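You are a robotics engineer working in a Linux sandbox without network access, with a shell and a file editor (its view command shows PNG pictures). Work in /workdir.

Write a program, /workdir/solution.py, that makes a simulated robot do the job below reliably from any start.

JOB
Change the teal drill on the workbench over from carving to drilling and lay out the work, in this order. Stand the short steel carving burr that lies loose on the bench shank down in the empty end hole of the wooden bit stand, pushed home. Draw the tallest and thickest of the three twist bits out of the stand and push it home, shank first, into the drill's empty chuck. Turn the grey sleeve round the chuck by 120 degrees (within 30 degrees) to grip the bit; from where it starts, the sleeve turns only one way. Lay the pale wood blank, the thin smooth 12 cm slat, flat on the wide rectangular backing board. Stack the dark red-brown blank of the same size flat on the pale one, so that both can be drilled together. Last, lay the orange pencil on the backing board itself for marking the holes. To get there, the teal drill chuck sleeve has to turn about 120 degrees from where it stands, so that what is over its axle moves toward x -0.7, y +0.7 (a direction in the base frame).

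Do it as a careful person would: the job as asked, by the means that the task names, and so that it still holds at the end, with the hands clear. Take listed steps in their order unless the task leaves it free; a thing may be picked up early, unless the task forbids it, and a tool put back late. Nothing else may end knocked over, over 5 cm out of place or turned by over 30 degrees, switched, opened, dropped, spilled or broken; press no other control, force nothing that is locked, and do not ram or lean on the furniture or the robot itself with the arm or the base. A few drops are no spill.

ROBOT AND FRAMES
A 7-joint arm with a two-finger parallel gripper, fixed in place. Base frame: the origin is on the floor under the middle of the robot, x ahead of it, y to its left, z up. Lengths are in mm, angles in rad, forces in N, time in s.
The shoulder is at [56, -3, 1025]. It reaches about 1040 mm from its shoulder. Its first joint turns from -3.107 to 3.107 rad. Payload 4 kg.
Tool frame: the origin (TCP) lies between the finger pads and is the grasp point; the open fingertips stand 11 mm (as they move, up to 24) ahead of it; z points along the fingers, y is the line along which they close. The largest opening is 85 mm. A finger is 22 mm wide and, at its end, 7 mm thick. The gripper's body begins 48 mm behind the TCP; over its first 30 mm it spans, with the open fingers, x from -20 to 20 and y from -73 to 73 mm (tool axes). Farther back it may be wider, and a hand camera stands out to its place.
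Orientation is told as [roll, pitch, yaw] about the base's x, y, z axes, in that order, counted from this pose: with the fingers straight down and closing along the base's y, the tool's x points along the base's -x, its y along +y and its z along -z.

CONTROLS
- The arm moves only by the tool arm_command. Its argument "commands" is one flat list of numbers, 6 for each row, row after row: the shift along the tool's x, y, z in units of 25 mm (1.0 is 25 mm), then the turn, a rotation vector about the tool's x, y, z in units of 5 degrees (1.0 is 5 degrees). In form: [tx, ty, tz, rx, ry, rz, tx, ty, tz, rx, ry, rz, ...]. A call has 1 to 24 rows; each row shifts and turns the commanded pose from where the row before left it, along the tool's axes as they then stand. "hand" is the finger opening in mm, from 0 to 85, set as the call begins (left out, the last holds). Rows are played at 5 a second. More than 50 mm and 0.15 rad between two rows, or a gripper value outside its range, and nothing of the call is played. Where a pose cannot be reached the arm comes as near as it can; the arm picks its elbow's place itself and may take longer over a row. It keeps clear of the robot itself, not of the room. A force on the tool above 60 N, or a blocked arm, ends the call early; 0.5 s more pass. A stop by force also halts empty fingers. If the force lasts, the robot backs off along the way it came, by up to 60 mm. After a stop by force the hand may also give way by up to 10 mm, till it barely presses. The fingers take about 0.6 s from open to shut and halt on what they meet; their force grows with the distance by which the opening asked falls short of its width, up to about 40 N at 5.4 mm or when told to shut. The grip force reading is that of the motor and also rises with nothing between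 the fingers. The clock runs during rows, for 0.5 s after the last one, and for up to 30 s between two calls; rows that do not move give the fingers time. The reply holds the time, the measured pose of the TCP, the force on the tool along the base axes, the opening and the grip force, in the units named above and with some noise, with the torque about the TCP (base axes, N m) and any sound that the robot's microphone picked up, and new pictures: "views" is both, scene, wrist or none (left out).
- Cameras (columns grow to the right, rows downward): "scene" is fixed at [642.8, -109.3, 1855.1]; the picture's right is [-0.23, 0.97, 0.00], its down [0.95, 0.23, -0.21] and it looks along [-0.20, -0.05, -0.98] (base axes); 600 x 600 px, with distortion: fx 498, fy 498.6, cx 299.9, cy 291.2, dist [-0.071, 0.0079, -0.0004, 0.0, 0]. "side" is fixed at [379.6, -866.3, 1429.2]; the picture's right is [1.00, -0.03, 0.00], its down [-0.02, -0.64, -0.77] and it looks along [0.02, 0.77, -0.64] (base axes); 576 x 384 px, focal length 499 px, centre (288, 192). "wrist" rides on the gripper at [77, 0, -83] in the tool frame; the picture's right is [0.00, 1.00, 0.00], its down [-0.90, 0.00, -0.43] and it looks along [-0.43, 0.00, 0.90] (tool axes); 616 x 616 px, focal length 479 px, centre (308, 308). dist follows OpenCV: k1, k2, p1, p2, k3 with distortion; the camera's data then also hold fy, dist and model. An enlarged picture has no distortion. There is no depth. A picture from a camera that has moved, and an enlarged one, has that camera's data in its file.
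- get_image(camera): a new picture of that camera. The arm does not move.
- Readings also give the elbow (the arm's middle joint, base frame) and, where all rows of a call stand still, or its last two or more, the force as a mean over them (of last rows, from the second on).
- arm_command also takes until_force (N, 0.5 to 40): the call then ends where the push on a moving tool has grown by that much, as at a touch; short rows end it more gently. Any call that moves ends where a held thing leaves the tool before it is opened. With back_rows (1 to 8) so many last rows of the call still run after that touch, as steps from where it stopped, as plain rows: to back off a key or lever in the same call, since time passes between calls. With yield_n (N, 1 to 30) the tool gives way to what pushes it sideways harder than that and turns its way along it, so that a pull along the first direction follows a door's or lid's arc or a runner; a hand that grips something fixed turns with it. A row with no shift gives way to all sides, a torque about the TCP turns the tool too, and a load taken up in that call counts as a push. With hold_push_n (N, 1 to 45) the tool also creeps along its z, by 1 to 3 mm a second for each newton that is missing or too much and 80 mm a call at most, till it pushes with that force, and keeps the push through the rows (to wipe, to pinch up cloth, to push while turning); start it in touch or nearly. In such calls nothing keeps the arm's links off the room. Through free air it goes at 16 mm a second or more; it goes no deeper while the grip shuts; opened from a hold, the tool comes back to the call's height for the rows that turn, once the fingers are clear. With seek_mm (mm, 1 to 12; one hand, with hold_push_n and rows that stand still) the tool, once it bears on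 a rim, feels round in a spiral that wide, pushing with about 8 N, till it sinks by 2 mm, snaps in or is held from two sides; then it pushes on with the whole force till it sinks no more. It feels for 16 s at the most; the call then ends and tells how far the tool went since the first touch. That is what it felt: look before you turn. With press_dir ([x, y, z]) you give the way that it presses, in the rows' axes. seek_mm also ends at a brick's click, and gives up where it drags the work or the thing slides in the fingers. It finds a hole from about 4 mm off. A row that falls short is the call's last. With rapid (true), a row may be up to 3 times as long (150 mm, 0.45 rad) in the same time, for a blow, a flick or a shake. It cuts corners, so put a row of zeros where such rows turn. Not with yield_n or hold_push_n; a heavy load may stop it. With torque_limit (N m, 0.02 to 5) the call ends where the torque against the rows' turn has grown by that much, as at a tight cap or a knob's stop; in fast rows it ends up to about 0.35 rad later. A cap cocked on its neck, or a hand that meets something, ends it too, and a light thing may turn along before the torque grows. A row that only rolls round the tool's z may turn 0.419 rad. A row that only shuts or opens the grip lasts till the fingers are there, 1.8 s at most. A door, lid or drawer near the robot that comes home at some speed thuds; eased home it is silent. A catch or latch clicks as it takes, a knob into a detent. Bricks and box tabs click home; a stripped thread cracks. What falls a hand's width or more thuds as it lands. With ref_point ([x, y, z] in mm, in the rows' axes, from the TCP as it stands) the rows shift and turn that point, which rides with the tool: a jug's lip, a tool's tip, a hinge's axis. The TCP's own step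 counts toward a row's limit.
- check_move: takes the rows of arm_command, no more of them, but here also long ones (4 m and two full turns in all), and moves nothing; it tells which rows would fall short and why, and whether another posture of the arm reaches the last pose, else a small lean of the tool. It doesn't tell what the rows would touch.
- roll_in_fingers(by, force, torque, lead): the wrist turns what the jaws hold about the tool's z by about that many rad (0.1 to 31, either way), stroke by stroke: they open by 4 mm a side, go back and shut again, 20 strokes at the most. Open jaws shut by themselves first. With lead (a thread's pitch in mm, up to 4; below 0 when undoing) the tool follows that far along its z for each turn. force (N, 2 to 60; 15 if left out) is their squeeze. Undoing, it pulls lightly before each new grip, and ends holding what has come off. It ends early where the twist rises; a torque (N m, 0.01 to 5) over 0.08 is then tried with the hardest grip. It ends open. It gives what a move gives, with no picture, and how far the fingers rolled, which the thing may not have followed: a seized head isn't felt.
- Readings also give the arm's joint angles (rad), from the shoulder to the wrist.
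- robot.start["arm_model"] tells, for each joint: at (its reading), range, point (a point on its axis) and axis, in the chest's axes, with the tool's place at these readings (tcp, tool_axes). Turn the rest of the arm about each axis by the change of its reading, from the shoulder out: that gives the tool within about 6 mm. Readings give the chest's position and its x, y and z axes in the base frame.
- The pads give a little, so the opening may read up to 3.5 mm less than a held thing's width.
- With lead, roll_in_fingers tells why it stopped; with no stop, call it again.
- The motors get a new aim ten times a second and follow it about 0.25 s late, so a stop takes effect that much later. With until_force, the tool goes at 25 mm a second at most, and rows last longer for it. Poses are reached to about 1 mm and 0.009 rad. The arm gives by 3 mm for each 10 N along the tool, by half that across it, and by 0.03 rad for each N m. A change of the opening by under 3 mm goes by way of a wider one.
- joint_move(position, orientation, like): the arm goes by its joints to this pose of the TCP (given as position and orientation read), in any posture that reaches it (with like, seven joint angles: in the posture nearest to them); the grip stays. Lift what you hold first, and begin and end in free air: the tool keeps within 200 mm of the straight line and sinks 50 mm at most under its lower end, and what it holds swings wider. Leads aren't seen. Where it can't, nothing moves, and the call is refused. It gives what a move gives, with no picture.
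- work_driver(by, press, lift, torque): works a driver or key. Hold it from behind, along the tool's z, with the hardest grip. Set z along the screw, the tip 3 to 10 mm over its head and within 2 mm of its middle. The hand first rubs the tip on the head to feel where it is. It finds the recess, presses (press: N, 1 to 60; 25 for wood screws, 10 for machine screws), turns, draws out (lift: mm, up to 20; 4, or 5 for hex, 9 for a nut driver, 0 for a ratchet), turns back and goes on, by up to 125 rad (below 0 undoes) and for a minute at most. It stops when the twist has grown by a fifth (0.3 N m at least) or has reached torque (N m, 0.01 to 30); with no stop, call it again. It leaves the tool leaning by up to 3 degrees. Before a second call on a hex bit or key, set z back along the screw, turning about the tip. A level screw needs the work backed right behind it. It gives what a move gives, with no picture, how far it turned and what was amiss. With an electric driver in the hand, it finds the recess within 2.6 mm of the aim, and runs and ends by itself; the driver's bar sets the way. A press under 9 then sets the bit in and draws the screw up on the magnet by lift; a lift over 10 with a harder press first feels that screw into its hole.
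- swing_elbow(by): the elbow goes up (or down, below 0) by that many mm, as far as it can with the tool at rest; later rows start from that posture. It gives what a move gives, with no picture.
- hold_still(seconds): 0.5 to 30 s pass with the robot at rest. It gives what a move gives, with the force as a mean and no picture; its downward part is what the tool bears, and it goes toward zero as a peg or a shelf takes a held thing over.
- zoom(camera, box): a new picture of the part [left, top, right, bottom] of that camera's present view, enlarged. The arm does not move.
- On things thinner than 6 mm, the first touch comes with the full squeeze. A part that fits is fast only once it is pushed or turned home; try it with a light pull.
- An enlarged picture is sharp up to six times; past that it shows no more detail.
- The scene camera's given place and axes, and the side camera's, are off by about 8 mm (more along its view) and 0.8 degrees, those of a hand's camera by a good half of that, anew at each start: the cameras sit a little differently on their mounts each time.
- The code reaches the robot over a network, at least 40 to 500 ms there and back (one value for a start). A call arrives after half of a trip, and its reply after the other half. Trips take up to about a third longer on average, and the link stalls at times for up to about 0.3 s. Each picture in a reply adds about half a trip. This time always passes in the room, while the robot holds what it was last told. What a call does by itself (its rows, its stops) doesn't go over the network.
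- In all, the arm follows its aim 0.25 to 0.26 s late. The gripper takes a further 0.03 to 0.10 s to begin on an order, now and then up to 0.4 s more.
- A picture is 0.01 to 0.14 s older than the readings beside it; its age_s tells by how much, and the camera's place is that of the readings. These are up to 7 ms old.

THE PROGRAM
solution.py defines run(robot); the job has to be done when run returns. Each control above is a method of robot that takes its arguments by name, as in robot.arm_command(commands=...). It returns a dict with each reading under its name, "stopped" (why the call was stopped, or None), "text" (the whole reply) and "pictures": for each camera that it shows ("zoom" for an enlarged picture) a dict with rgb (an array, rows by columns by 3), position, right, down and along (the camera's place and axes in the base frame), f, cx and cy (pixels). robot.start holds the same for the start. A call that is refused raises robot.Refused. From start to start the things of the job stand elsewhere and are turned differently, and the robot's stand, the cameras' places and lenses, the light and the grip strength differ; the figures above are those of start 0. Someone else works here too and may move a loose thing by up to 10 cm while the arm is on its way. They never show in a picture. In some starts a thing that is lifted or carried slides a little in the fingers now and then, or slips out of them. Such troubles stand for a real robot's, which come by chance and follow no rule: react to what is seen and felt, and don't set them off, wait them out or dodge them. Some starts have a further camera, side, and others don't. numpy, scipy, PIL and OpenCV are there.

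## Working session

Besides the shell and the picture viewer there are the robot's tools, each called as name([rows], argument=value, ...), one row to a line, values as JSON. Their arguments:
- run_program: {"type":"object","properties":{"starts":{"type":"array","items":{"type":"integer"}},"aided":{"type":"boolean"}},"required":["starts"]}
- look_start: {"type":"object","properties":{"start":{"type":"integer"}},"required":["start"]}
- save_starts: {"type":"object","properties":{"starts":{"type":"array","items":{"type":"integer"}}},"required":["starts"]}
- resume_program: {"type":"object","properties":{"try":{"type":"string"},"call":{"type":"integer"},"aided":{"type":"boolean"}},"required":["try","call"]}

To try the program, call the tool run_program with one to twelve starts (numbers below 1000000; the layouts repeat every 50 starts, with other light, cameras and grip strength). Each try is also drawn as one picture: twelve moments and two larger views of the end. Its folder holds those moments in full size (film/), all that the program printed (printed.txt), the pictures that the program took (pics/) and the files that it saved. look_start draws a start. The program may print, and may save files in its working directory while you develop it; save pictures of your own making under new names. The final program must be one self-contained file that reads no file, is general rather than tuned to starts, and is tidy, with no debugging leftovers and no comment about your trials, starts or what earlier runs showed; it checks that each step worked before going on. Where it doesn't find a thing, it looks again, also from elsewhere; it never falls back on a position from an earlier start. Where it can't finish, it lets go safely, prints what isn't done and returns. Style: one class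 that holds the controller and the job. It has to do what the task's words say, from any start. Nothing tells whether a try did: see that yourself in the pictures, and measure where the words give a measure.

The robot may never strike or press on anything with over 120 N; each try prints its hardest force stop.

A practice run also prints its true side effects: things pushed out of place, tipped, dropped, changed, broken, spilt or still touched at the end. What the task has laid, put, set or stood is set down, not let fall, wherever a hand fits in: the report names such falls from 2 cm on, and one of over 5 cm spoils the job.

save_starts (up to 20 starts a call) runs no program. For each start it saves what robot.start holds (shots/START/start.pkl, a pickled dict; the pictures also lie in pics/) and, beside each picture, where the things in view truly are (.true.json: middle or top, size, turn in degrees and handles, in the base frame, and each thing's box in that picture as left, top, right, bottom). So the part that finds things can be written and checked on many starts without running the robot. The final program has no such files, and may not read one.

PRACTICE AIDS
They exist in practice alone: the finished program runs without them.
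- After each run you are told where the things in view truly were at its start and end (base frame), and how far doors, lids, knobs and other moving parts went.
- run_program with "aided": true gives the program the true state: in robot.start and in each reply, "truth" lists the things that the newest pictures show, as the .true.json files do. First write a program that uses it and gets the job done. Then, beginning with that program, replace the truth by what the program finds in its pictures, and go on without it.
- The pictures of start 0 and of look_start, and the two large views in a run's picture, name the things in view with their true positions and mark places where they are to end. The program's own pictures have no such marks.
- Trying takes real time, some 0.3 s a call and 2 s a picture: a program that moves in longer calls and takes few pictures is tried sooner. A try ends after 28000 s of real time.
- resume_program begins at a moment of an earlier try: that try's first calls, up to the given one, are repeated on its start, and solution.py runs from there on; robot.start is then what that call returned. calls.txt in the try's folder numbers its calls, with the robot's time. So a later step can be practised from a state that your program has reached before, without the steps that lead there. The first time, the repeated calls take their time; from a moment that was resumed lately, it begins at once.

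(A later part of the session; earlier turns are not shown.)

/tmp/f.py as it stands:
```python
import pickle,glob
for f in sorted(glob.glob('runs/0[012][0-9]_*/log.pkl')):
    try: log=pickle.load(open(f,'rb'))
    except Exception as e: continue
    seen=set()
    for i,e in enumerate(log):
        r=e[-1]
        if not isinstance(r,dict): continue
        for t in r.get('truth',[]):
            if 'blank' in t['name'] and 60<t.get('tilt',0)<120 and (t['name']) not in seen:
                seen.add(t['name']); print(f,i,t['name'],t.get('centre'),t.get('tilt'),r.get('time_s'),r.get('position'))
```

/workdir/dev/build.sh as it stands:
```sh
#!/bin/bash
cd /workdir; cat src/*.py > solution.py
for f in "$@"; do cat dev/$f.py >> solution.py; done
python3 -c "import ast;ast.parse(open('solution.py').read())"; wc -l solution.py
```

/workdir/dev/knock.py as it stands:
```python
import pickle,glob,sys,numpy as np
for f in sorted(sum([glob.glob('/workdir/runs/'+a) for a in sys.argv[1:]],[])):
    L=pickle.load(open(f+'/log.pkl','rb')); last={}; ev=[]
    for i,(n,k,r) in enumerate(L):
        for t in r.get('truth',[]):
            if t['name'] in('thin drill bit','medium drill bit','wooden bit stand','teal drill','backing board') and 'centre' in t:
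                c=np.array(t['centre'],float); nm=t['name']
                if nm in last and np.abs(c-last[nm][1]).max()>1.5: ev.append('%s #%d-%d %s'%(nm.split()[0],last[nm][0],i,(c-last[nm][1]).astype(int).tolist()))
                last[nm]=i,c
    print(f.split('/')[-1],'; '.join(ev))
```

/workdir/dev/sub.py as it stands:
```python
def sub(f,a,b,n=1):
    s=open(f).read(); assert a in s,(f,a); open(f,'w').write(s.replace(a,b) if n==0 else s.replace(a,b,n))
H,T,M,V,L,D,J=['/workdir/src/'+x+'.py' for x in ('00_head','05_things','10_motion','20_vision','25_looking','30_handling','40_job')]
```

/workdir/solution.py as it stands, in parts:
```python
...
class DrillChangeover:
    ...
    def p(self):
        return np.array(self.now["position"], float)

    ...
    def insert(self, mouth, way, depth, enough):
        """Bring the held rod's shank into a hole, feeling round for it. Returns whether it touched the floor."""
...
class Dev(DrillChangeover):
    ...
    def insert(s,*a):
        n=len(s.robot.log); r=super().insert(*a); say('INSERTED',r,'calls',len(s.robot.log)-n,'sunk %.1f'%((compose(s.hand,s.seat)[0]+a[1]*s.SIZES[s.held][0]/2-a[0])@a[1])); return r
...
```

run_program(starts=[351,352,353,354,356,357,358,359,363,365])

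```text
start 351: the program ran to its end; ended at 685 s after 376 calls; force stops 0; side effects: none; picture: runs/034_start351/film.png
truly, at the start (base frame, mm): carving burr middle [279.0, -292.0, 803.0], turned 73.0 degrees; fourth stand hole top [402.0, -277.0, 808.0], turned -45.0 degrees; thick drill bit middle [422.0, -257.0, 857.0], turned -135.0 degrees; teal drill chuck mouth top [394.0, -459.0, 835.0], turned 134.0 degrees; teal drill chuck sleeve middle [385.0, -468.0, 835.0], turned to 0.0 degrees (shut 0.0, open 240.0); pale wood blank middle [314.0, -138.0, 809.0], turned -13.0 degrees; backing board top [714.0, -148.0, 822.0], turned -45.0 degrees; dark wood blank middle [628.0, -44.0, 809.0], turned 56.0 degrees; orange pencil middle [443.0, 53.0, 803.0], turned 41.0 degrees; medium drill bit middle [441.0, -237.0, 852.0], turned -135.0 degrees; wooden bit stand middle [431.0, -247.0, 817.0], turned -135.0 degrees
truly, at the end (base frame, mm): carving burr middle [401.0, -279.0, 834.0], turned 38.0 degrees; fourth stand hole top [402.0, -277.0, 808.0], turned -45.0 degrees; thick drill bit middle [430.0, -425.0, 832.0], turned 60.0 degrees; teal drill chuck mouth top [395.0, -460.0, 835.0], turned 133.0 degrees; teal drill chuck sleeve middle [386.0, -468.0, 835.0], turned to 119.7 degrees (shut 0.0, open 240.0); pale wood blank middle [645.0, -218.0, 831.0], turned -135.0 degrees; backing board top [714.0, -148.0, 822.0], turned -45.0 degrees; dark wood blank middle [646.0, -215.0, 849.0], turned 45.0 degrees; orange pencil middle [749.0, -85.0, 825.0], turned 45.0 degrees; backing board middle [714.0, -148.0, 811.0], turned -135.0 degrees; wood paring middle [866.0, -145.0, 802.0], turned 55.0 degrees; sanding block middle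 [969.0, -134.0, 815.0], turned -135.0 degrees; medium drill bit middle [441.0, -237.0, 852.0], turned -135.0 degrees; open polish tin middle [937.0, -314.0, 814.0], turned -45.0 degrees; wood paring middle [622.0, -396.0, 802.0], turned -15.0 degrees; wood paring middle [912.0, 121.0, 802.0], turned 15.0 degrees
truly, parts that move: teal drill chuck sleeve turns from 0 (shut) to 240 (open) degrees: 0 at the start, 0 to 119.7 on the way, 119.7 at the end; teal drill chuck turns from 0 (shut) to 360 (open) degrees: 0 at the start, 0 to 0.2 on the way, 0 at the end; middle bench drawer slides from 0 (shut) to 360 (open) mm: 0 at the start, 0 to 0 on the way, 0 at the end; teal drill direction switch slides from 0 (shut) to 6 (open) mm: -0 at the start, -0 to -0 on the way, -0 at the end; teal drill trigger slides from 0 (shut) to 9 (open) mm: -0 at the start, -0 to -0 on the way, -0 at the end; teal drill lock button slides from 0 (shut) to 4 (open) mm: -0 at the start, -0 to -0 on the way, -0 at the end; left bench drawer slides from 0 (shut) to 360 (open) mm: 0 at the start, 0 to 0 on the way, 0 at the end; right bench drawer slides from 0 (shut) to 360 (open) mm: 0 at the start, 0 to 0 on the way, 0 at the end
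The job is done.
calls 377 cpu 112 MB 287

start 352: the program ran to its end; ended at 788 s after 397 calls; force stops 0; side effects: none; picture: runs/034_start352/film.png
truly, at the start (base frame, mm): carving burr middle [40.0, -404.0, 803.0], turned 28.0 degrees; fourth stand hole top [138.0, -480.0, 808.0], turned -90.0 degrees; thick drill bit middle [166.0, -480.0, 857.0], turned 180.0 degrees; teal drill chuck mouth top [4.0, -604.0, 835.0], turned 89.0 degrees; teal drill chuck sleeve middle [-9.0, -604.0, 835.0], turned to 0.0 degrees (shut 0.0, open 240.0); pale wood blank middle [444.0, -308.0, 809.0], turned -166.0 degrees; backing board top [450.0, -610.0, 822.0], turned -90.0 degrees; dark wood blank middle [646.0, -410.0, 809.0], turned 168.0 degrees; orange pencil middle [755.0, -494.0, 803.0], turned 14.0 degrees; thin drill bit middle [222.0, -480.0, 847.0], turned 180.0 degrees; vice screw bar middle [880.0, -259.0, 850.0], turned to 0.0 degrees (shut -2700.0, open 1350.0); medium drill bit middle [194.0, -480.0, 852.0], turned 180.0 degrees
truly, at the end (base frame, mm): carving burr middle [137.0, -480.0, 834.0], turned -3.0 degrees; fourth stand hole top [138.0, -480.0, 808.0], turned -90.0 degrees; thick drill bit middle [53.0, -606.0, 832.0], turned 62.0 degrees; teal drill chuck mouth top [4.0, -605.0, 835.0], turned 88.0 degrees; teal drill chuck sleeve middle [-9.0, -605.0, 835.0], turned to 120.8 degrees (shut 0.0, open 240.0); pale wood blank middle [348.0, -611.0, 831.0], turned 180.0 degrees; backing board top [450.0, -610.0, 822.0], turned -90.0 degrees; dark wood blank middle [348.0, -611.0, 849.0], turned 180.0 degrees; orange pencil middle [518.0, -610.0, 825.0], turned 0.0 degrees; backing board middle [450.0,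 -610.0, 811.0], turned 180.0 degrees; wood paring middle [560.0, -715.0, 802.0], turned 10.0 degrees; sanding block middle [640.0, -780.0, 815.0], turned 180.0 degrees; thin drill bit middle [222.0, -480.0, 847.0], turned -180.0 degrees; medium drill bit middle [194.0, -480.0, 852.0], turned -180.0 degrees; open polish tin middle [490.0, -885.0, 814.0], turned -90.0 degrees; wood paring middle [210.0, -720.0, 802.0], turned -60.0 degrees
truly, parts that move: teal drill chuck sleeve turns from 0 (shut) to 240 (open) degrees: 0 at the start, 0 to 120.8 on the way, 120.8 at the end; vice screw bar turns from -2700 (shut) to 1350 (open) degrees: 0 at the start, 0 to 0 on the way, 0 at the end; teal drill chuck turns from 0 (shut) to 360 (open) degrees: 0 at the start, -0.1 to 0 on the way, -0.1 at the end; middle bench drawer slides from 0 (shut) to 360 (open) mm: 0 at the start, 0 to 0 on the way, 0 at the end; teal drill direction switch slides from 0 (shut) to 6 (open) mm: -0 at the start, -0 to -0 on the way, -0 at the end; teal drill trigger slides from 0 (shut) to 9 (open) mm: -0 at the start, -0 to -0 on the way, -0 at the end; teal drill lock button slides from 0 (shut) to 4 (open) mm: -0 at the start, -0 to -0 on the way, -0 at the end; vice jaw slides from -30 (shut) to 15 (open) mm: 0 at the start, 0 to 0 on the way, 0 at the end
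stack_dark: the dark blank is no longer where it was
The job is done.
calls 398 cpu 106 MB 289

start 353: the program ran to its end; ended at 755 s after 385 calls; force stops 0; side effects: none; picture: runs/034_start353/film.png
truly, at the start (base frame, mm): carving burr middle [40.0, -454.0, 803.0], turned 28.0 degrees; fourth stand hole top [138.0, -530.0, 808.0], turned -90.0 degrees; thick drill bit middle [166.0, -530.0, 857.0], turned 180.0 degrees; teal drill chuck mouth top [4.0, -654.0, 835.0], turned 89.0 degrees; teal drill chuck sleeve middle [-9.0, -654.0, 835.0], turned to 0.0 degrees (shut 0.0, open 240.0); pale wood blank middle [275.0, -422.0, 809.0], turned 49.0 degrees; backing board top [450.0, -660.0, 822.0], turned -90.0 degrees; dark wood blank middle [422.0, -454.0, 809.0], turned 151.0 degrees; orange pencil middle [531.0, -473.0, 803.0], turned 96.0 degrees; thin drill bit middle [222.0, -530.0, 847.0], turned 180.0 degrees; medium drill bit middle [194.0, -530.0, 852.0], turned 180.0 degrees
truly, at the end (base frame, mm): carving burr middle [137.0, -530.0, 834.0], turned -15.0 degrees; fourth stand hole top [138.0, -530.0, 808.0], turned -90.0 degrees; thick drill bit middle [53.0, -656.0, 832.0], turned -100.0 degrees; teal drill chuck mouth top [4.0, -655.0, 835.0], turned 88.0 degrees; teal drill chuck sleeve middle [-9.0, -655.0, 835.0], turned to 120.1 degrees (shut 0.0, open 240.0); pale wood blank middle [351.0, -661.0, 831.0], turned 180.0 degrees; backing board top [450.0, -660.0, 822.0], turned -90.0 degrees; dark wood blank middle [352.0, -660.0, 849.0], turned -180.0 degrees; orange pencil middle [501.0, -658.0, 825.0], turned 160.0 degrees; backing board middle [450.0, -660.0, 811.0], turned 180.0 degrees; wood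 paring middle [560.0, -765.0, 802.0], turned 10.0 degrees; sanding block middle [640.0, -830.0, 815.0], turned 180.0 degrees; thin drill bit middle [222.0, -530.0, 847.0], turned 180.0 degrees; medium drill bit middle [194.0, -530.0, 852.0], turned 180.0 degrees; open polish tin middle [490.0, -935.0, 814.0], turned -90.0 degrees; wood paring middle [780.0, -610.0, 802.0], turned -30.0 degrees
truly, parts that move: teal drill chuck sleeve turns from 0 (shut) to 240 (open) degrees: 0 at the start, 0 to 120.1 on the way, 120.1 at the end; teal drill chuck turns from 0 (shut) to 360 (open) degrees: 0 at the start, -0.1 to 0 on the way, -0.1 at the end; middle bench drawer slides from 0 (shut) to 360 (open) mm: 0 at the start, 0 to 0 on the way, 0 at the end; teal drill direction switch slides from 0 (shut) to 6 (open) mm: -0 at the start, -0 to -0 on the way, -0 at the end; teal drill trigger slides from 0 (shut) to 9 (open) mm: -0 at the start, -0 to -0 on the way, -0 at the end; teal drill lock button slides from 0 (shut) to 4 (open) mm: -0 at the start, -0 to -0 on the way, -0 at the end; left bench drawer slides from 0 (shut) to 360 (open) mm: 0 at the start, 0 to 0 on the way, 0 at the end; right bench drawer slides from 0 (shut) to 360 (open) mm: 0 at the start, 0 to 0 on the way, 0 at the end
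The job is done.
calls 385 cpu 117 MB 283

start 354: the program ran to its end; ended at 772 s after 406 calls; force stops 0; side effects: none; picture: runs/034_start354/film.png
truly, at the start (base frame, mm): carving burr middle [660.0, 404.0, 803.0], turned -152.0 degrees; fourth stand hole top [562.0, 480.0, 808.0], turned 90.0 degrees; thick drill bit middle [534.0, 480.0, 857.0], turned 0.0 degrees; teal drill chuck mouth top [696.0, 604.0, 835.0], turned -91.0 degrees; teal drill chuck sleeve middle [709.0, 604.0, 835.0], turned to 0.0 degrees (shut 0.0, open 240.0); pale wood blank middle [311.0, 436.0, 809.0], turned -37.0 degrees; backing board top [250.0, 610.0, 822.0], turned 90.0 degrees; dark wood blank middle [87.0, 448.0, 809.0], turned 86.0 degrees; orange pencil middle [19.0, 585.0, 803.0], turned -73.0 degrees; thin drill bit middle [478.0, 480.0, 847.0], turned 0.0 degrees; medium drill bit middle [506.0, 480.0, 852.0], turned 0.0 degrees; wooden bit stand middle [520.0, 480.0, 817.0], turned 0.0 degrees; backing board middle [250.0, 610.0, 811.0], turned 0.0 degrees
truly, at the end (base frame, mm): carving burr middle [562.0, 481.0, 834.0], turned 116.0 degrees; fourth stand hole top [562.0, 480.0, 808.0], turned 90.0 degrees; thick drill bit middle [647.0, 604.0, 832.0], turned 17.0 degrees; teal drill chuck mouth top [697.0, 604.0, 835.0], turned -91.0 degrees; teal drill chuck sleeve middle [709.0, 604.0, 835.0], turned to 118.5 degrees (shut 0.0, open 240.0); pale wood blank middle [151.0, 610.0, 831.0], turned 0.0 degrees; backing board top [250.0, 610.0, 822.0], turned 90.0 degrees; dark wood blank middle [152.0, 609.0, 849.0], turned -180.0 degrees; orange pencil middle [301.0, 589.0, 825.0], turned -180.0 degrees; backing board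 middle [250.0, 610.0, 811.0], turned 0.0 degrees; wood paring middle [140.0, 715.0, 802.0], turned -170.0 degrees; thin drill bit middle [478.0, 480.0, 847.0], turned 0.0 degrees; medium drill bit middle [506.0, 480.0, 852.0], turned 0.0 degrees; wood paring middle [490.0, 720.0, 802.0], turned 120.0 degrees; wooden bit stand middle [520.0, 480.0, 817.0], turned 0.0 degrees; sanding block middle [60.0, 780.0, 815.0], turned 0.0 degrees
truly, parts that move: teal drill chuck sleeve turns from 0 (shut) to 240 (open) degrees: 0 at the start, 0 to 118.6 on the way, 118.5 at the end; teal drill chuck turns from 0 (shut) to 360 (open) degrees: 0 at the start, -0.1 to 0 on the way, -0.1 at the end; middle bench drawer slides from 0 (shut) to 360 (open) mm: 0 at the start, 0 to 0 on the way, 0 at the end; teal drill direction switch slides from 0 (shut) to 6 (open) mm: -0 at the start, -0 to -0 on the way, -0 at the end; teal drill trigger slides from 0 (shut) to 9 (open) mm: -0 at the start, -0 to -0 on the way, -0 at the end; vice jaw slides from -30 (shut) to 15 (open) mm: 0 at the start, 0 to 0 on the way, 0 at the end; left bench drawer slides from 0 (shut) to 360 (open) mm: 0 at the start, 0 to 0 on the way, 0 at the end; vice screw bar turns from -2700 (shut) to 1350 (open) degrees: 0 at the start, 0 to 0 on the way, 0 at the end
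The job is done.
calls 390 cpu 98 MB 291

start 356: the program ran to its end; ended at 710 s after 371 calls; force stops 0; side effects: none; picture: runs/034_start356/film.png
truly, at the start (base frame, mm): carving burr middle [90.0, -354.0, 803.0], turned 28.0 degrees; fourth stand hole top [188.0, -430.0, 808.0], turned -90.0 degrees; thick drill bit middle [216.0, -430.0, 857.0], turned 180.0 degrees; teal drill chuck mouth top [54.0, -554.0, 835.0], turned 89.0 degrees; teal drill chuck sleeve middle [41.0, -554.0, 835.0], turned to 0.0 degrees (shut 0.0, open 240.0); pale wood blank middle [324.0, -264.0, 809.0], turned -74.0 degrees; backing board top [500.0, -560.0, 822.0], turned -90.0 degrees; dark wood blank middle [465.0, -303.0, 809.0], turned 97.0 degrees; orange pencil middle [795.0, -408.0, 803.0], turned -63.0 degrees; thin drill bit middle [272.0, -430.0, 847.0], turned 180.0 degrees; medium drill bit middle [244.0, -430.0, 852.0], turned 180.0 degrees; wooden bit stand middle [230.0, -430.0, 817.0], turned 180.0 degrees; backing board middle [500.0, -560.0, 811.0], turned 180.0 degrees; teal drill chuck middle [51.0, -554.0, 835.0], turned to 0.0 degrees (shut 0.0, open 360.0); wood paring middle [260.0, -670.0, 802.0], turned -60.0 degrees
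truly, at the end (base frame, mm): carving burr middle [189.0, -430.0, 834.0], turned -11.0 degrees; fourth stand hole top [188.0, -430.0, 808.0], turned -90.0 degrees; thick drill bit middle [103.0, -555.0, 832.0], turned 64.0 degrees; teal drill chuck mouth top [54.0, -554.0, 835.0], turned 89.0 degrees; teal drill chuck sleeve middle [41.0, -554.0, 835.0], turned to 119.6 degrees (shut 0.0, open 240.0); pale wood blank middle [400.0, -541.0, 831.0], turned 180.0 degrees; backing board top [500.0, -560.0, 822.0], turned -90.0 degrees; dark wood blank middle [400.0, -540.0, 849.0], turned 180.0 degrees; orange pencil middle [569.0, -559.0, 825.0], turned 0.0 degrees; backing board middle [500.0, -560.0, 811.0], turned 180.0 degrees; wood paring middle [610.0, -665.0, 802.0], turned 10.0 degrees; sanding block middle [690.0, -730.0, 815.0], turned 180.0 degrees; medium drill bit middle [244.0, -430.0, 852.0], turned 180.0 degrees; wood paring middle [260.0, -670.0, 802.0], turned -60.0 degrees; wood paring middle [830.0, -510.0, 802.0], turned -30.0 degrees; wooden bit stand middle [230.0, -430.0, 817.0], turned 180.0 degrees
truly, parts that move: teal drill chuck sleeve turns from 0 (shut) to 240 (open) degrees: 0 at the start, 0 to 119.6 on the way, 119.6 at the end; teal drill chuck turns from 0 (shut) to 360 (open) degrees: 0 at the start, -0.1 to 0 on the way, -0.1 at the end; teal drill direction switch slides from 0 (shut) to 6 (open) mm: -0 at the start, -0 to -0 on the way, -0 at the end; teal drill trigger slides from 0 (shut) to 9 (open) mm: -0 at the start, -0 to -0 on the way, -0 at the end; teal drill lock button slides from 0 (shut) to 4 (open) mm: -0 at the start, -0 to -0 on the way, -0 at the end; middle bench drawer slides from 0 (shut) to 360 (open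) mm: 0 at the start, 0 to 0 on the way, 0 at the end; vice jaw slides from -30 (shut) to 15 (open) mm: 0 at the start, 0 to 0 on the way, 0 at the end; vice screw bar turns from -2700 (shut) to 1350 (open) degrees: 0 at the start, 0 to 0 on the way, 0 at the end
The job is done.
calls 372 cpu 112 MB 289

start 357: the program ran to its end; ended at 659 s after 370 calls; force stops 0; side effects: none; picture: runs/034_start357/film.png
truly, at the start (base frame, mm): carving burr middle [90.0, -354.0, 803.0], turned 28.0 degrees; fourth stand hole top [188.0, -430.0, 808.0], turned -90.0 degrees; thick drill bit middle [216.0, -430.0, 857.0], turned 180.0 degrees; teal drill chuck mouth top [54.0, -554.0, 835.0], turned 89.0 degrees; teal drill chuck sleeve middle [41.0, -554.0, 835.0], turned to 0.0 degrees (shut 0.0, open 240.0); pale wood blank middle [200.0, -516.0, 809.0], turned 23.0 degrees; backing board top [500.0, -560.0, 822.0], turned -90.0 degrees; dark wood blank middle [663.0, -412.0, 809.0], turned -49.0 degrees; orange pencil middle [803.0, -384.0, 803.0], turned 48.0 degrees; medium drill bit middle [244.0, -430.0, 852.0], turned -180.0 degrees; thin drill bit middle [272.0, -430.0, 847.0], turned 180.0 degrees; wooden bit stand middle [230.0, -430.0, 817.0], turned 180.0 degrees
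truly, at the end (base frame, mm): carving burr middle [188.0, -430.0, 834.0], turned 17.0 degrees; fourth stand hole top [188.0, -430.0, 808.0], turned -90.0 degrees; thick drill bit middle [103.0, -556.0, 832.0], turned 19.0 degrees; teal drill chuck mouth top [54.0, -554.0, 835.0], turned 88.0 degrees; teal drill chuck sleeve middle [41.0, -554.0, 835.0], turned to 119.4 degrees (shut 0.0, open 240.0); pale wood blank middle [398.0, -540.0, 831.0], turned 0.0 degrees; backing board top [500.0, -560.0, 822.0], turned -90.0 degrees; dark wood blank middle [399.0, -542.0, 849.0], turned 0.0 degrees; orange pencil middle [588.0, -560.0, 825.0], turned 20.0 degrees; backing board middle [500.0, -560.0, 811.0], turned -180.0 degrees; wood paring middle [610.0, -665.0, 802.0], turned 10.0 degrees; sanding block middle [690.0, -730.0, 815.0], turned 180.0 degrees; thin drill bit middle [272.0, -430.0, 847.0], turned -180.0 degrees; open polish tin middle [540.0, -835.0, 814.0], turned -90.0 degrees; wood paring middle [830.0, -510.0, 802.0], turned -30.0 degrees; medium drill bit middle [244.0, -430.0, 852.0], turned -180.0 degrees
truly, parts that move: teal drill chuck sleeve turns from 0 (shut) to 240 (open) degrees: 0 at the start, 0 to 119.4 on the way, 119.4 at the end; teal drill chuck turns from 0 (shut) to 360 (open) degrees: 0 at the start, -0.1 to 0 on the way, -0.1 at the end; middle bench drawer slides from 0 (shut) to 360 (open) mm: 0 at the start, 0 to 0 on the way, 0 at the end; teal drill direction switch slides from 0 (shut) to 6 (open) mm: -0 at the start, -0 to -0 on the way, -0 at the end; teal drill trigger slides from 0 (shut) to 9 (open) mm: -0 at the start, -0 to -0 on the way, -0 at the end; teal drill lock button slides from 0 (shut) to 4 (open) mm: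 -0 at the start, -0 to -0 on the way, -0 at the end; vice jaw slides from -30 (shut) to 15 (open) mm: 0 at the start, 0 to 0 on the way, 0 at the end; vice screw bar turns from -2700 (shut) to 1350 (open) degrees: 0 at the start, 0 to 0 on the way, 0 at the end
The job is done.
calls 371 cpu 101 MB 284

start 358: the program ran to its end; ended at 715 s after 359 calls; force stops 0; side effects: none; picture: runs/034_start358/film.png
truly, at the start (base frame, mm): carving burr middle [90.0, -354.0, 803.0], turned 28.0 degrees; fourth stand hole top [188.0, -430.0, 808.0], turned -90.0 degrees; thick drill bit middle [216.0, -430.0, 857.0], turned 180.0 degrees; teal drill chuck mouth top [54.0, -554.0, 835.0], turned 89.0 degrees; teal drill chuck sleeve middle [41.0, -554.0, 835.0], turned to 0.0 degrees (shut 0.0, open 240.0); pale wood blank middle [532.0, -407.0, 809.0], turned -135.0 degrees; backing board top [500.0, -560.0, 822.0], turned -90.0 degrees; dark wood blank middle [653.0, -263.0, 809.0], turned -89.0 degrees; orange pencil middle [701.0, -400.0, 803.0], turned -145.0 degrees; thin drill bit middle [272.0, -430.0, 847.0], turned 180.0 degrees; medium drill bit middle [244.0, -430.0, 852.0], turned -180.0 degrees; wooden bit stand middle [230.0, -430.0, 817.0], turned 180.0 degrees; backing board middle [500.0, -560.0, 811.0], turned -180.0 degrees; teal drill chuck middle [51.0, -554.0, 835.0], turned to 0.0 degrees (shut 0.0, open 360.0)
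truly, at the end (base frame, mm): carving burr middle [188.0, -432.0, 834.0], turned 7.0 degrees; fourth stand hole top [188.0, -430.0, 808.0], turned -90.0 degrees; thick drill bit middle [104.0, -554.0, 832.0], turned 66.0 degrees; teal drill chuck mouth top [54.0, -554.0, 835.0], turned 88.0 degrees; teal drill chuck sleeve middle [41.0, -554.0, 835.0], turned to 118.1 degrees (shut 0.0, open 240.0); pale wood blank middle [399.0, -539.0, 831.0], turned -180.0 degrees; backing board top [500.0, -560.0, 822.0], turned -90.0 degrees; dark wood blank middle [400.0, -539.0, 849.0], turned 0.0 degrees; orange pencil middle [551.0, -560.0, 825.0], turned -180.0 degrees; backing board middle [500.0, -560.0, 811.0], turned -180.0 degrees; wood paring middle [610.0, -665.0, 802.0], turned 10.0 degrees; sanding block middle [690.0, -730.0, 815.0], turned 180.0 degrees; medium drill bit middle [244.0, -430.0, 852.0], turned -180.0 degrees; open polish tin middle [540.0, -835.0, 814.0], turned -90.0 degrees; wood paring middle [260.0, -670.0, 802.0], turned -60.0 degrees; wood paring middle [830.0, -510.0, 802.0], turned -30.0 degrees
truly, parts that move: teal drill chuck sleeve turns from 0 (shut) to 240 (open) degrees: 0 at the start, 0 to 118.1 on the way, 118.1 at the end; teal drill chuck turns from 0 (shut) to 360 (open) degrees: 0 at the start, 0 to 0.3 on the way, 0.2 at the end; teal drill direction switch slides from 0 (shut) to 6 (open) mm: -0 at the start, -0 to -0 on the way, -0 at the end; teal drill trigger slides from 0 (shut) to 9 (open) mm: -0 at the start, -0 to -0 on the way, -0 at the end; teal drill lock button slides from 0 (shut) to 4 (open) mm: -0 at the start, -0 to -0 on the way, -0 at the end; vice jaw slides from -30 (shut) to 15 (open) mm: 0 at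 the start, 0 to 0 on the way, 0 at the end; left bench drawer slides from 0 (shut) to 360 (open) mm: 0 at the start, 0 to 0 on the way, 0 at the end; vice screw bar turns from -2700 (shut) to 1350 (open) degrees: 0 at the start, 0 to 0 on the way, 0 at the end
The job is done.
calls 360 cpu 96 MB 286

start 359: the program ran to its end; ended at 701 s after 365 calls; force stops 0; side effects: none; picture: runs/034_start359/film.png
truly, at the start (base frame, mm): carving burr middle [40.0, -404.0, 803.0], turned 28.0 degrees; fourth stand hole top [138.0, -480.0, 808.0], turned -90.0 degrees; thick drill bit middle [166.0, -480.0, 857.0], turned 180.0 degrees; teal drill chuck mouth top [4.0, -604.0, 835.0], turned 89.0 degrees; teal drill chuck sleeve middle [-9.0, -604.0, 835.0], turned to 0.0 degrees (shut 0.0, open 240.0); pale wood blank middle [302.0, -326.0, 809.0], turned -128.0 degrees; backing board top [450.0, -610.0, 822.0], turned -90.0 degrees; dark wood blank middle [663.0, -382.0, 809.0], turned -71.0 degrees; orange pencil middle [394.0, -490.0, 803.0], turned 11.0 degrees; medium drill bit middle [194.0, -480.0, 852.0], turned 180.0 degrees; thin drill bit middle [222.0, -480.0, 847.0], turned 180.0 degrees; wooden bit stand middle [180.0, -480.0, 817.0], turned 180.0 degrees; teal drill chuck middle [1.0, -604.0, 835.0], turned to 0.0 degrees (shut 0.0, open 360.0); wood paring middle [210.0, -720.0, 802.0], turned -60.0 degrees; middle bench drawer middle [180.0, -482.0, 656.0], slid to 0.0 (shut 0.0, open 360.0); backing board middle [450.0, -610.0, 811.0], turned 180.0 degrees
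truly, at the end (base frame, mm): carving burr middle [137.0, -480.0, 834.0], turned 8.0 degrees; fourth stand hole top [138.0, -480.0, 808.0], turned -90.0 degrees; thick drill bit middle [53.0, -604.0, 832.0], turned -99.0 degrees; teal drill chuck mouth top [4.0, -603.0, 835.0], turned 89.0 degrees; teal drill chuck sleeve middle [-9.0, -603.0, 835.0], turned to 118.8 degrees (shut 0.0, open 240.0); pale wood blank middle [350.0, -609.0, 831.0], turned 180.0 degrees; backing board top [450.0, -610.0, 822.0], turned -90.0 degrees; dark wood blank middle [350.0, -608.0, 849.0], turned 0.0 degrees; orange pencil middle [518.0, -613.0, 825.0], turned -20.0 degrees; backing board middle [450.0, -610.0, 811.0], turned 180.0 degrees; wood paring middle [560.0, -715.0, 802.0], turned 10.0 degrees; sanding block middle [640.0, -780.0, 815.0], turned 180.0 degrees; thin drill bit middle [222.0, -480.0, 847.0], turned 180.0 degrees; medium drill bit middle [194.0, -480.0, 852.0], turned 180.0 degrees; open polish tin middle [490.0, -885.0, 814.0], turned -90.0 degrees; wood paring middle [210.0, -720.0, 802.0], turned -60.0 degrees
truly, parts that move: teal drill chuck sleeve turns from 0 (shut) to 240 (open) degrees: 0 at the start, 0 to 118.8 on the way, 118.8 at the end; teal drill chuck turns from 0 (shut) to 360 (open) degrees: 0 at the start, 0 to 0.3 on the way, 0.2 at the end; middle bench drawer slides from 0 (shut) to 360 (open) mm: 0 at the start, 0 to 0 on the way, 0 at the end; teal drill direction switch slides from 0 (shut) to 6 (open) mm: -0 at the start, -0 to -0 on the way, -0 at the end; teal drill trigger slides from 0 (shut) to 9 (open) mm: -0 at the start, -0 to -0 on the way, -0 at the end; teal drill lock button slides from 0 (shut) to 4 (open) mm: -0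 at the start, -0 to -0 on the way, -0 at the end; vice jaw slides from -30 (shut) to 15 (open) mm: 0 at the start, 0 to 0 on the way, 0 at the end; vice screw bar turns from -2700 (shut) to 1350 (open) degrees: 0 at the start, 0 to 0 on the way, 0 at the end
The job is done.
calls 366 cpu 108 MB 289

start 363: the program ran to its end; ended at 749 s after 365 calls; force stops 0; side effects: none; picture: runs/034_start363/film.png
truly, at the start (base frame, mm): carving burr middle [90.0, -404.0, 803.0], turned 28.0 degrees; fourth stand hole top [188.0, -480.0, 808.0], turned -90.0 degrees; thick drill bit middle [216.0, -480.0, 857.0], turned 180.0 degrees; teal drill chuck mouth top [54.0, -604.0, 835.0], turned 89.0 degrees; teal drill chuck sleeve middle [41.0, -604.0, 835.0], turned to 0.0 degrees (shut 0.0, open 240.0); pale wood blank middle [255.0, -334.0, 809.0], turned -79.0 degrees; backing board top [500.0, -610.0, 822.0], turned -90.0 degrees; dark wood blank middle [705.0, -344.0, 809.0], turned 138.0 degrees; orange pencil middle [539.0, -349.0, 803.0], turned 104.0 degrees; medium drill bit middle [244.0, -480.0, 852.0], turned 180.0 degrees; thin drill bit middle [272.0, -480.0, 847.0], turned 180.0 degrees; wooden bit stand middle [230.0, -480.0, 817.0], turned 180.0 degrees; teal drill chuck middle [51.0, -604.0, 835.0], turned to 0.0 degrees (shut 0.0, open 360.0); wood paring middle [260.0, -720.0, 802.0], turned -60.0 degrees; middle bench drawer middle [230.0, -482.0, 656.0], slid to 0.0 (shut 0.0, open 360.0); teal drill middle [-97.0, -680.0, 827.0], turned 0.0 degrees
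truly, at the end (base frame, mm): carving burr middle [188.0, -480.0, 834.0], turned 12.0 degrees; fourth stand hole top [188.0, -480.0, 808.0], turned -90.0 degrees; thick drill bit middle [103.0, -605.0, 832.0], turned 80.0 degrees; teal drill chuck mouth top [54.0, -604.0, 835.0], turned 88.0 degrees; teal drill chuck sleeve middle [41.0, -604.0, 835.0], turned to 118.2 degrees (shut 0.0, open 240.0); pale wood blank middle [400.0, -611.0, 831.0], turned -180.0 degrees; backing board top [500.0, -610.0, 822.0], turned -90.0 degrees; dark wood blank middle [401.0, -610.0, 849.0], turned -180.0 degrees; orange pencil middle [551.0, -608.0, 825.0], turned 160.0 degrees; backing board middle [500.0, -610.0, 811.0], turned 180.0 degrees; wood paring middle [610.0, -715.0, 802.0], turned 10.0 degrees; sanding block middle [690.0, -780.0, 815.0], turned 180.0 degrees; medium drill bit middle [244.0, -480.0, 852.0], turned -180.0 degrees; open polish tin middle [540.0, -885.0, 814.0], turned -90.0 degrees; wood paring middle [830.0, -560.0, 802.0], turned -30.0 degrees; wood paring middle [260.0, -720.0, 802.0], turned -60.0 degrees
truly, parts that move: teal drill chuck sleeve turns from 0 (shut) to 240 (open) degrees: 0 at the start, 0 to 118.3 on the way, 118.2 at the end; teal drill chuck turns from 0 (shut) to 360 (open) degrees: 0 at the start, 0 to 0.3 on the way, 0.2 at the end; middle bench drawer slides from 0 (shut) to 360 (open) mm: 0 at the start, 0 to 0 on the way, 0 at the end; teal drill direction switch slides from 0 (shut) to 6 (open) mm: -0 at the start, -0 to -0 on the way, -0 at the end; teal drill trigger slides from 0 (shut) to 9 (open) mm: -0 at the start, -0 to -0 on the way, -0 at the end; teal drill lock button slides from 0 (shut) to 4 (open) mm: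 -0 at the start, -0 to -0 on the way, -0 at the end; vice jaw slides from -30 (shut) to 15 (open) mm: 0 at the start, 0 to 0 on the way, 0 at the end; vice screw bar turns from -2700 (shut) to 1350 (open) degrees: 0 at the start, 0 to 0 on the way, 0 at the end
The job is done.
calls 366 cpu 105 MB 284

start 365: the program ran to its end; ended at 729 s after 369 calls; force stops 0; side effects: none; picture: runs/034_start365/film.png
truly, at the start (base frame, mm): carving burr middle [40.0, -354.0, 803.0], turned 28.0 degrees; fourth stand hole top [138.0, -430.0, 808.0], turned -90.0 degrees; thick drill bit middle [166.0, -430.0, 857.0], turned 180.0 degrees; teal drill chuck mouth top [4.0, -554.0, 835.0], turned 89.0 degrees; teal drill chuck sleeve middle [-9.0, -554.0, 835.0], turned to 0.0 degrees (shut 0.0, open 240.0); pale wood blank middle [175.0, -519.0, 809.0], turned 24.0 degrees; backing board top [450.0, -560.0, 822.0], turned -90.0 degrees; dark wood blank middle [275.0, -342.0, 809.0], turned -11.0 degrees; orange pencil middle [649.0, -436.0, 803.0], turned -88.0 degrees; medium drill bit middle [194.0, -430.0, 852.0], turned -180.0 degrees; thin drill bit middle [222.0, -430.0, 847.0], turned 180.0 degrees; wooden bit stand middle [180.0, -430.0, 817.0], turned 180.0 degrees; teal drill chuck middle [1.0, -554.0, 835.0], turned to 0.0 degrees (shut 0.0, open 360.0)
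truly, at the end (base frame, mm): carving burr middle [139.0, -430.0, 834.0], turned -10.0 degrees; fourth stand hole top [138.0, -430.0, 808.0], turned -90.0 degrees; thick drill bit middle [53.0, -556.0, 832.0], turned 74.0 degrees; teal drill chuck mouth top [4.0, -555.0, 835.0], turned 88.0 degrees; teal drill chuck sleeve middle [-9.0, -554.0, 835.0], turned to 119.1 degrees (shut 0.0, open 240.0); pale wood blank middle [349.0, -558.0, 831.0], turned 0.0 degrees; backing board top [450.0, -560.0, 822.0], turned -90.0 degrees; dark wood blank middle [347.0, -558.0, 849.0], turned 180.0 degrees; orange pencil middle [519.0, -560.0, 825.0], turned 0.0 degrees; backing board middle [450.0, -560.0, 811.0], turned -180.0 degrees; wood paring middle [560.0, -665.0, 802.0], turned 10.0 degrees; sanding block middle [640.0, -730.0, 815.0], turned 180.0 degrees; open polish tin middle [490.0, -835.0, 814.0], turned -90.0 degrees; medium drill bit middle [194.0, -430.0, 852.0], turned -180.0 degrees; wood paring middle [210.0, -670.0, 802.0], turned -60.0 degrees; wood paring middle [780.0, -510.0, 802.0], turned -30.0 degrees
truly, parts that move: teal drill chuck sleeve turns from 0 (shut) to 240 (open) degrees: 0 at the start, 0 to 119.1 on the way, 119.1 at the end; teal drill chuck turns from 0 (shut) to 360 (open) degrees: 0 at the start, 0 to 0.2 on the way, 0.1 at the end; middle bench drawer slides from 0 (shut) to 360 (open) mm: 0 at the start, 0 to 0 on the way, 0 at the end; teal drill direction switch slides from 0 (shut) to 6 (open) mm: -0 at the start, -0 to -0 on the way, -0 at the end; teal drill trigger slides from 0 (shut) to 9 (open) mm: -0 at the start, -0 to -0 on the way, -0 at the end; teal drill lock button slides from 0 (shut) to 4 (open) mm: -0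 at the start, -0 to -0 on the way, -0 at the end; vice jaw slides from -30 (shut) to 15 (open) mm: 0 at the start, 0 to 0 on the way, 0 at the end; vice screw bar turns from -2700 (shut) to 1350 (open) degrees: 0 at the start, 0 to 0 on the way, 0 at the end
The job is done.
calls 370 cpu 109 MB 288
```

```bash
cd /workdir/dev; python3 knock.py '034*' | tr '\n' ' '; echo; grep -h "INSERTED" ../runs/03[234]*/diag.txt | awk '{print $2,$4}' | sort | uniq -c | sort -k3 -n | tr '\n' ';'; echo; grep -h -c "REFUSED" ../runs/03[34]*/diag.txt | tr '\n' ' '; grep -l Traceback ../runs/03[34]*/diag.txt | wc -l; grep -h -A12 Traceback ../runs/03[34]*/diag.txt | grep -E "^[A-Za-z]+Error" | sort | uniq -c; cd ..; dev/build.sh; awk 'length>120{print FILENAME": "FNR}' solution.py; grep -nE "print\(|open\(|pickle|truth|start [0-9]|trial|debug" solution.py; sed -n '/def joint_path/,/def approach/p' solution.py; sed -n '/def viewpoint/,/def focus/p' solution.py
```

```text
034_start351  034_start352  034_start353  034_start354  034_start356  034_start357  034_start358  034_start359  034_start363  034_start365  
      2 False 10;      5 False 11;      9 False 12;      2 False 13;      3 True 13;      3 True 14;      4 False 14;      1 False 15;      7 True 15;      6 False 16;      7 True 16;      3 True 17;      2 True 18;      1 False 19;      5 True 19;
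0 0 0 0 0 0 0 0 0 0 0 0 1 17 0 0 0 0 0 0 4
1274 solution.py
1256:                print(f"{step.__name__}: {setback}")
1270:        print("Not done: " + "; ".join(words for _, words in steps) if steps else "The job is done.")
    def joint_path(self, goal, headroom):
        """Postures that lead to the goal with about so much room under the hand, or None."""
        start = self.q
        for lift in (0.0, 0.2, 0.4, 0.6, 0.8):
            share = np.linspace(0, 1, 41)[:, None]
            path = start + share * (goal - start)
            arch = lift * np.sin(np.pi * share[:, 0]) ** 0.7
            path[:, 1] -= arch * 0.6
            path[:, 3] = np.maximum(path[:, 3] - arch * 0.4, 0.2)
            p, R, _ = self.forward(path)
            low = self.lowest(p, R)
            if headroom < self.HEADROOM:
                astray = np.linalg.norm((p - p[0] - share * (p[-1] - p[0]))[:, :2], axis=1).max()
                return path if astray < 80 and low.min() > self.bench + 35 and self.free(p, R) else None
            if low.min() > min(self.bench + headroom, low[0], low[-1]) - 25:
                return path
        return None

    def follow(self, path, p, R):
        """Go along a joint path to the pose at its end, in legs that are nearly straight."""
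        places, turns, _ = self.forward(path)
        first, last = 0, len(path) - 1
        farthest = last
        while first < last:
            for end in range(farthest, first, -1):
                share = np.linspace(0, 1, end - first + 1)[:, None]
                direct = self.forward(path[first] + share * (path[end] - path[first]))[0]
                chord = places[first] + share * (places[end] - places[first])
                if (np.abs(direct - places[first:end + 1]).max() < 20
                        and np.linalg.norm(direct - chord, axis=1).max() < 130
                        and direct[:, 2].min() > chord[:, 2].min() - 25):
                    break
            pose = (p, R) if end == last else (places[end], turns[end])
            angles = Rotation.from_matrix(pose[1] @ self.FINGERS_DOWN).as_euler("xyz")
            try:
                self.note(self.robot.joint_move(position=pose[0].tolist(), orientation=angles.tolist(),
                                                like=path[end].tolist()))
            except self.robot.Refused:
                if end - first < 3:
                    return False
                farthest = (first + end) // 2
                continue
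            if self.now["stopped"]:
                self.aim = self.hand
                return False
            self.aim, first, farthest = pose, end, last
        return True

    def travel(self, poses):
        """Cross the bench to over the first pose, in a posture that suits them all.

        A flat thing is carried as low as the way allows, as it would bounce far from a high fall.
        """
        lows = () if self.held in (None, "burr", "bit") else self.LOW
        for headroom, choices in [*product(lows, [1]), (self.HEADROOM, 8)]:
            self.rise(headroom)
            for _, goal in self.rank(poses, headroom)[:choices]:
                path = self.joint_path(goal, headroom)
                if path is not None and self.follow(path, *self.aloft(*poses[0], headroom)):
                    return
        self.balked.append(poses[-1])
        raise RuntimeError("the arm finds no way there")

    def approach(self, poses):
    def viewpoint(self, place, distance, azimuth, lean):
        """The hand's pose for a look at a place, the line of sight leaning so much from the vertical."""
        side, tilt = heading(azimuth), np.arcsin(-self.sight[0]) - lean
        R = frame(side * np.sin(tilt) - Z * np.cos(tilt), side)
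        ray = R @ (self.PAST_LOAD if self.held else self.sight)
        p = place - R @ self.lens - ray * distance
        return p + ray / ray[2] * max(0.0, self.bench + (60 if self.held else 130) - self.lowest(p, R)), R

    def look(self, place, distance, unlike=(), thing=None):
        """A wrist picture of a place, from where it is easy and unlike these other pictures.

        Beside what is held, a thing in this pose shows whole only if it runs up the picture.
        """
        plans, lengthwise = [], thing[1][:, 0] if thing and self.held else np.zeros(3)
        for azimuth, lean in product(range(0, 360, 20), (0, 12, -12, 25, -25, -38)):
            p, R = self.viewpoint(place, distance, azimuth * DEG, lean * DEG)
            alike = sum(4 * max(0, 1 - between(R, other["hand"]) / 1.3)
                        + 3 * max(0, 1 - np.linalg.norm(R @ self.sight - other["along"]) / 0.45) for other in unlike)
            awkward = 12 * abs(R[:, 1] @ lengthwise) + 20 * (self.held is not None and not self.free(p, R))
            plans.append((alike + awkward + (0 if unlike else abs(lean) / 8), [(p, R)]))
        self.approach(*self.easiest(plans))
        if self.held:
            self.shift(np.zeros(3), rest=2)
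        else:
            self.grip(85)
        self.album.append(self.snap())
        return self.album[-1]

    def focus(self, picture):
```

```bash
cd /workdir; grep -h "REFUSED" runs/034_start35[34]/diag.txt | cut -c1-260 | sort | uniq -c; grep -nE "REFUSED|^STEP|^find" runs/034_start354/diag.txt | cut -c1-40 | tr '\n' ';' | cut -c1-1500; echo; grep -n -B3 -A6 REFUSED runs/034_start354/diag.txt | cut -c1-150 | head -50
```

```text
     18 REFUSED joint_move it found no way there; nothing moved
1:STEP survey 0;2:find stand;13:find drill;25:find board;38:find pale blank;51:find dark blank;64:find pencil;84:find burr;99:STEP stand_burr 0;100:find stand;149:find burr;243:STEP chuck_bit 0;244:find drill;292:find stand;346:REFUSED joint_move it found no way t;368:find drill;415:STEP turn_sleeve 0;445:STEP lay_pale 0;446:find board;456:find pale blank;494:find pale blank;504:STEP stack_dark 0;505:find dark blank;506:REFUSED joint_move it found no way t;507:REFUSED joint_move it found no way t;509:REFUSED joint_move it found no way t;510:REFUSED joint_move it found no way t;512:REFUSED joint_move it found no way t;513:REFUSED joint_move it found no way t;514:REFUSED joint_move it found no way t;516:REFUSED joint_move it found no way t;517:REFUSED joint_move it found no way t;518:REFUSED joint_move it found no way t;519:REFUSED joint_move it found no way t;520:REFUSED joint_move it found no way t;521:REFUSED joint_move it found no way t;522:REFUSED joint_move it found no way t;523:REFUSED joint_move it found no way t;524:REFUSED joint_move it found no way t;550:find pale blank;572:find dark blank;582:STEP lay_pencil 0;583:find board;593:find pencil;633:find pencil;647:STEP rise 0;

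343-   #205 425.1 arm_c {'hand': 0.0} [523.5, 480.9, 905.0] F[-0.16, 0.13, 0.07] T[0.0, 0.0, 0.0] w6.1/31.5  
344-   #206 427.3 arm_c  [522.5, 480.2, 951.2] F[0.7, 0.5, -0.3] T[0.0, 0.01, 0.0] w6.1/31.4  
345-   #207 428.9 arm_c  [522.3, 480.6, 1061.4] F[-0.1, -0.8, -0.8] T[0.01, 0.03, 0.01] w6.1/31.0  
346:REFUSED joint_move it found no way there; nothing moved
347-   #208 434.5 joint  [538.6, 545.1, 1027.6] F[-0.1, 0.7, -0.4] T[-0.01, 0.03, 0.02] w6.1/31.4  
348-   #209 439.9 joint  [543.2, 605.0, 989.5] F[-0.3, -0.6, -0.8] T[0.02, 0.01, 0.01] w6.1/30.8  
349-   #210 446.2 arm_c {'until_force': 7.0} [541.9, 604.4, 846.2] F[0.5, -0.4, 0.0] T[-0.03, 0.01, -0.01] w6.1/31.5  
350-   #211 get_image {'camera': 'wrist'}
351-   #212 zoom {'camera': 'wrist', 'box': [165, 44, 461, 340]}
352-  fit shank 1 (0.7, 0.5, 0.5, 0.0, 4.0, 0.5) 0.76 moved [-1.3  0.6  0.1] [ 0.  -0.4 -0.1]
--
503-FOUND pale blank [150.  609.2 840. ] no truth
504-STEP stack_dark 0
505-find dark blank
506:REFUSED joint_move it found no way there; nothing moved
507:REFUSED joint_move it found no way there; nothing moved
508-   #321 650.2 joint  [94.9, 576.1, 1014.1] F[-0.9, -0.6, -0.1] T[0.03, -0.01, 0.0] w84.6/0.1  
509:REFUSED joint_move it found no way there; nothing moved
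510:REFUSED joint_move it found no way there; nothing moved
511-   #322 651.7 joint  [81.8, 550.6, 1014.5] F[0.2, 0.0, 0.5] T[0.02, -0.02, -0.01] w84.6/0.0  
512:REFUSED joint_move it found no way there; nothing moved
513:REFUSED joint_move it found no way there; nothing moved
514:REFUSED joint_move it found no way there; nothing moved
515-   #323 653.1 joint  [78.9, 542.7, 1014.0] F[0.7, 0.0, 0.3] T[0.02, 0.02, 0.01] w84.6/0.1  
516:REFUSED joint_move it found no way there; nothing moved
517:REFUSED joint_move it found no way there; nothing moved
518:REFUSED joint_move it found no way there; nothing moved
519:REFUSED joint_move it found no way there; nothing moved
520:REFUSED joint_move it found no way there; nothing moved
521:REFUSED joint_move it found no way there; nothing moved
522:REFUSED joint_move it found no way there; nothing moved
523:REFUSED joint_move it found no way there; nothing moved
524:REFUSED joint_move it found no way there; nothing moved
525-   #324 656.3 joint  [53.6, 454.3, 1010.1] F[0.4, 0.0, 0.2] T[-0.05, 0.01, 0.02] w84.6/0.1  
526-   #325 657.1 arm_c {'until_force': 7.0} [53.6, 454.3, 1010.1] F[0.11, 0.21, -0.21] T[0.02, -0.02, 0.05] w84.6/0.0  
527-   #326 658.6 arm_c {'hand': 85.0} [53.6, 454.2, 1010.1] F[0.23, 0.03, 0.03] T[0.0, -0.03, -0.01] w84.6/0.1  
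528-   #327 get_image {'camera': 'wrist'}
529-  search dark blank wrist [(1.08, [88.0, 447.0])] 0s
530-  fit dark blank 1 (5.0, 4.0, 0.0, 0.0, 0.0, 3.0) 0.82 moved [-6.5 -0.3  0. ] [ 0.   0.  -0.5]
```

```bash
cd /workdir; cat > /tmp/p.py <<'E'
from sub import *
sub(M,'''        """Postures that lead to the goal with about so much room under the hand, or None."""
''','''        """Postures that lead to the goal with about so much room under the hand, or None.

        A low path has to run nearly straight and well off the known things; a high one may arch.
        """
''')
E
cd dev; python3 -c "import sys;sys.path.insert(0,'.');exec(open('/tmp/p.py').read())"; cd ..; dev/build.sh; awk 'length>120{print FILENAME": "FNR}' solution.py; tail -5 solution.py; grep -c "^class " solution.py; python3 - <<'E'
import ast,re
s=open('/workdir/solution.py').read(); t=ast.parse(s)
names=[n.name for n in ast.walk(t) if isinstance(n,ast.FunctionDef)]
consts=[x.id for n in ast.walk(t) if isinstance(n,ast.ClassDef) for a in n.body if isinstance(a,ast.Assign) for tg in a.targets for x in ast.walk(tg) if isinstance(x,ast.Name)]
print('unused:',[n for n in names+consts if len(re.findall(r'\b'+n+r'\b',s))<2])
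E
md5sum solution.py
```

```text
1277 solution.py
        print("Not done: " + "; ".join(words for _, words in steps) if steps else "The job is done.")


def run(robot):
    DrillChangeover(robot).run()
1
unused: ['__init__']
0cfe33274df0df464fcc85d504da98e7  solution.py
```

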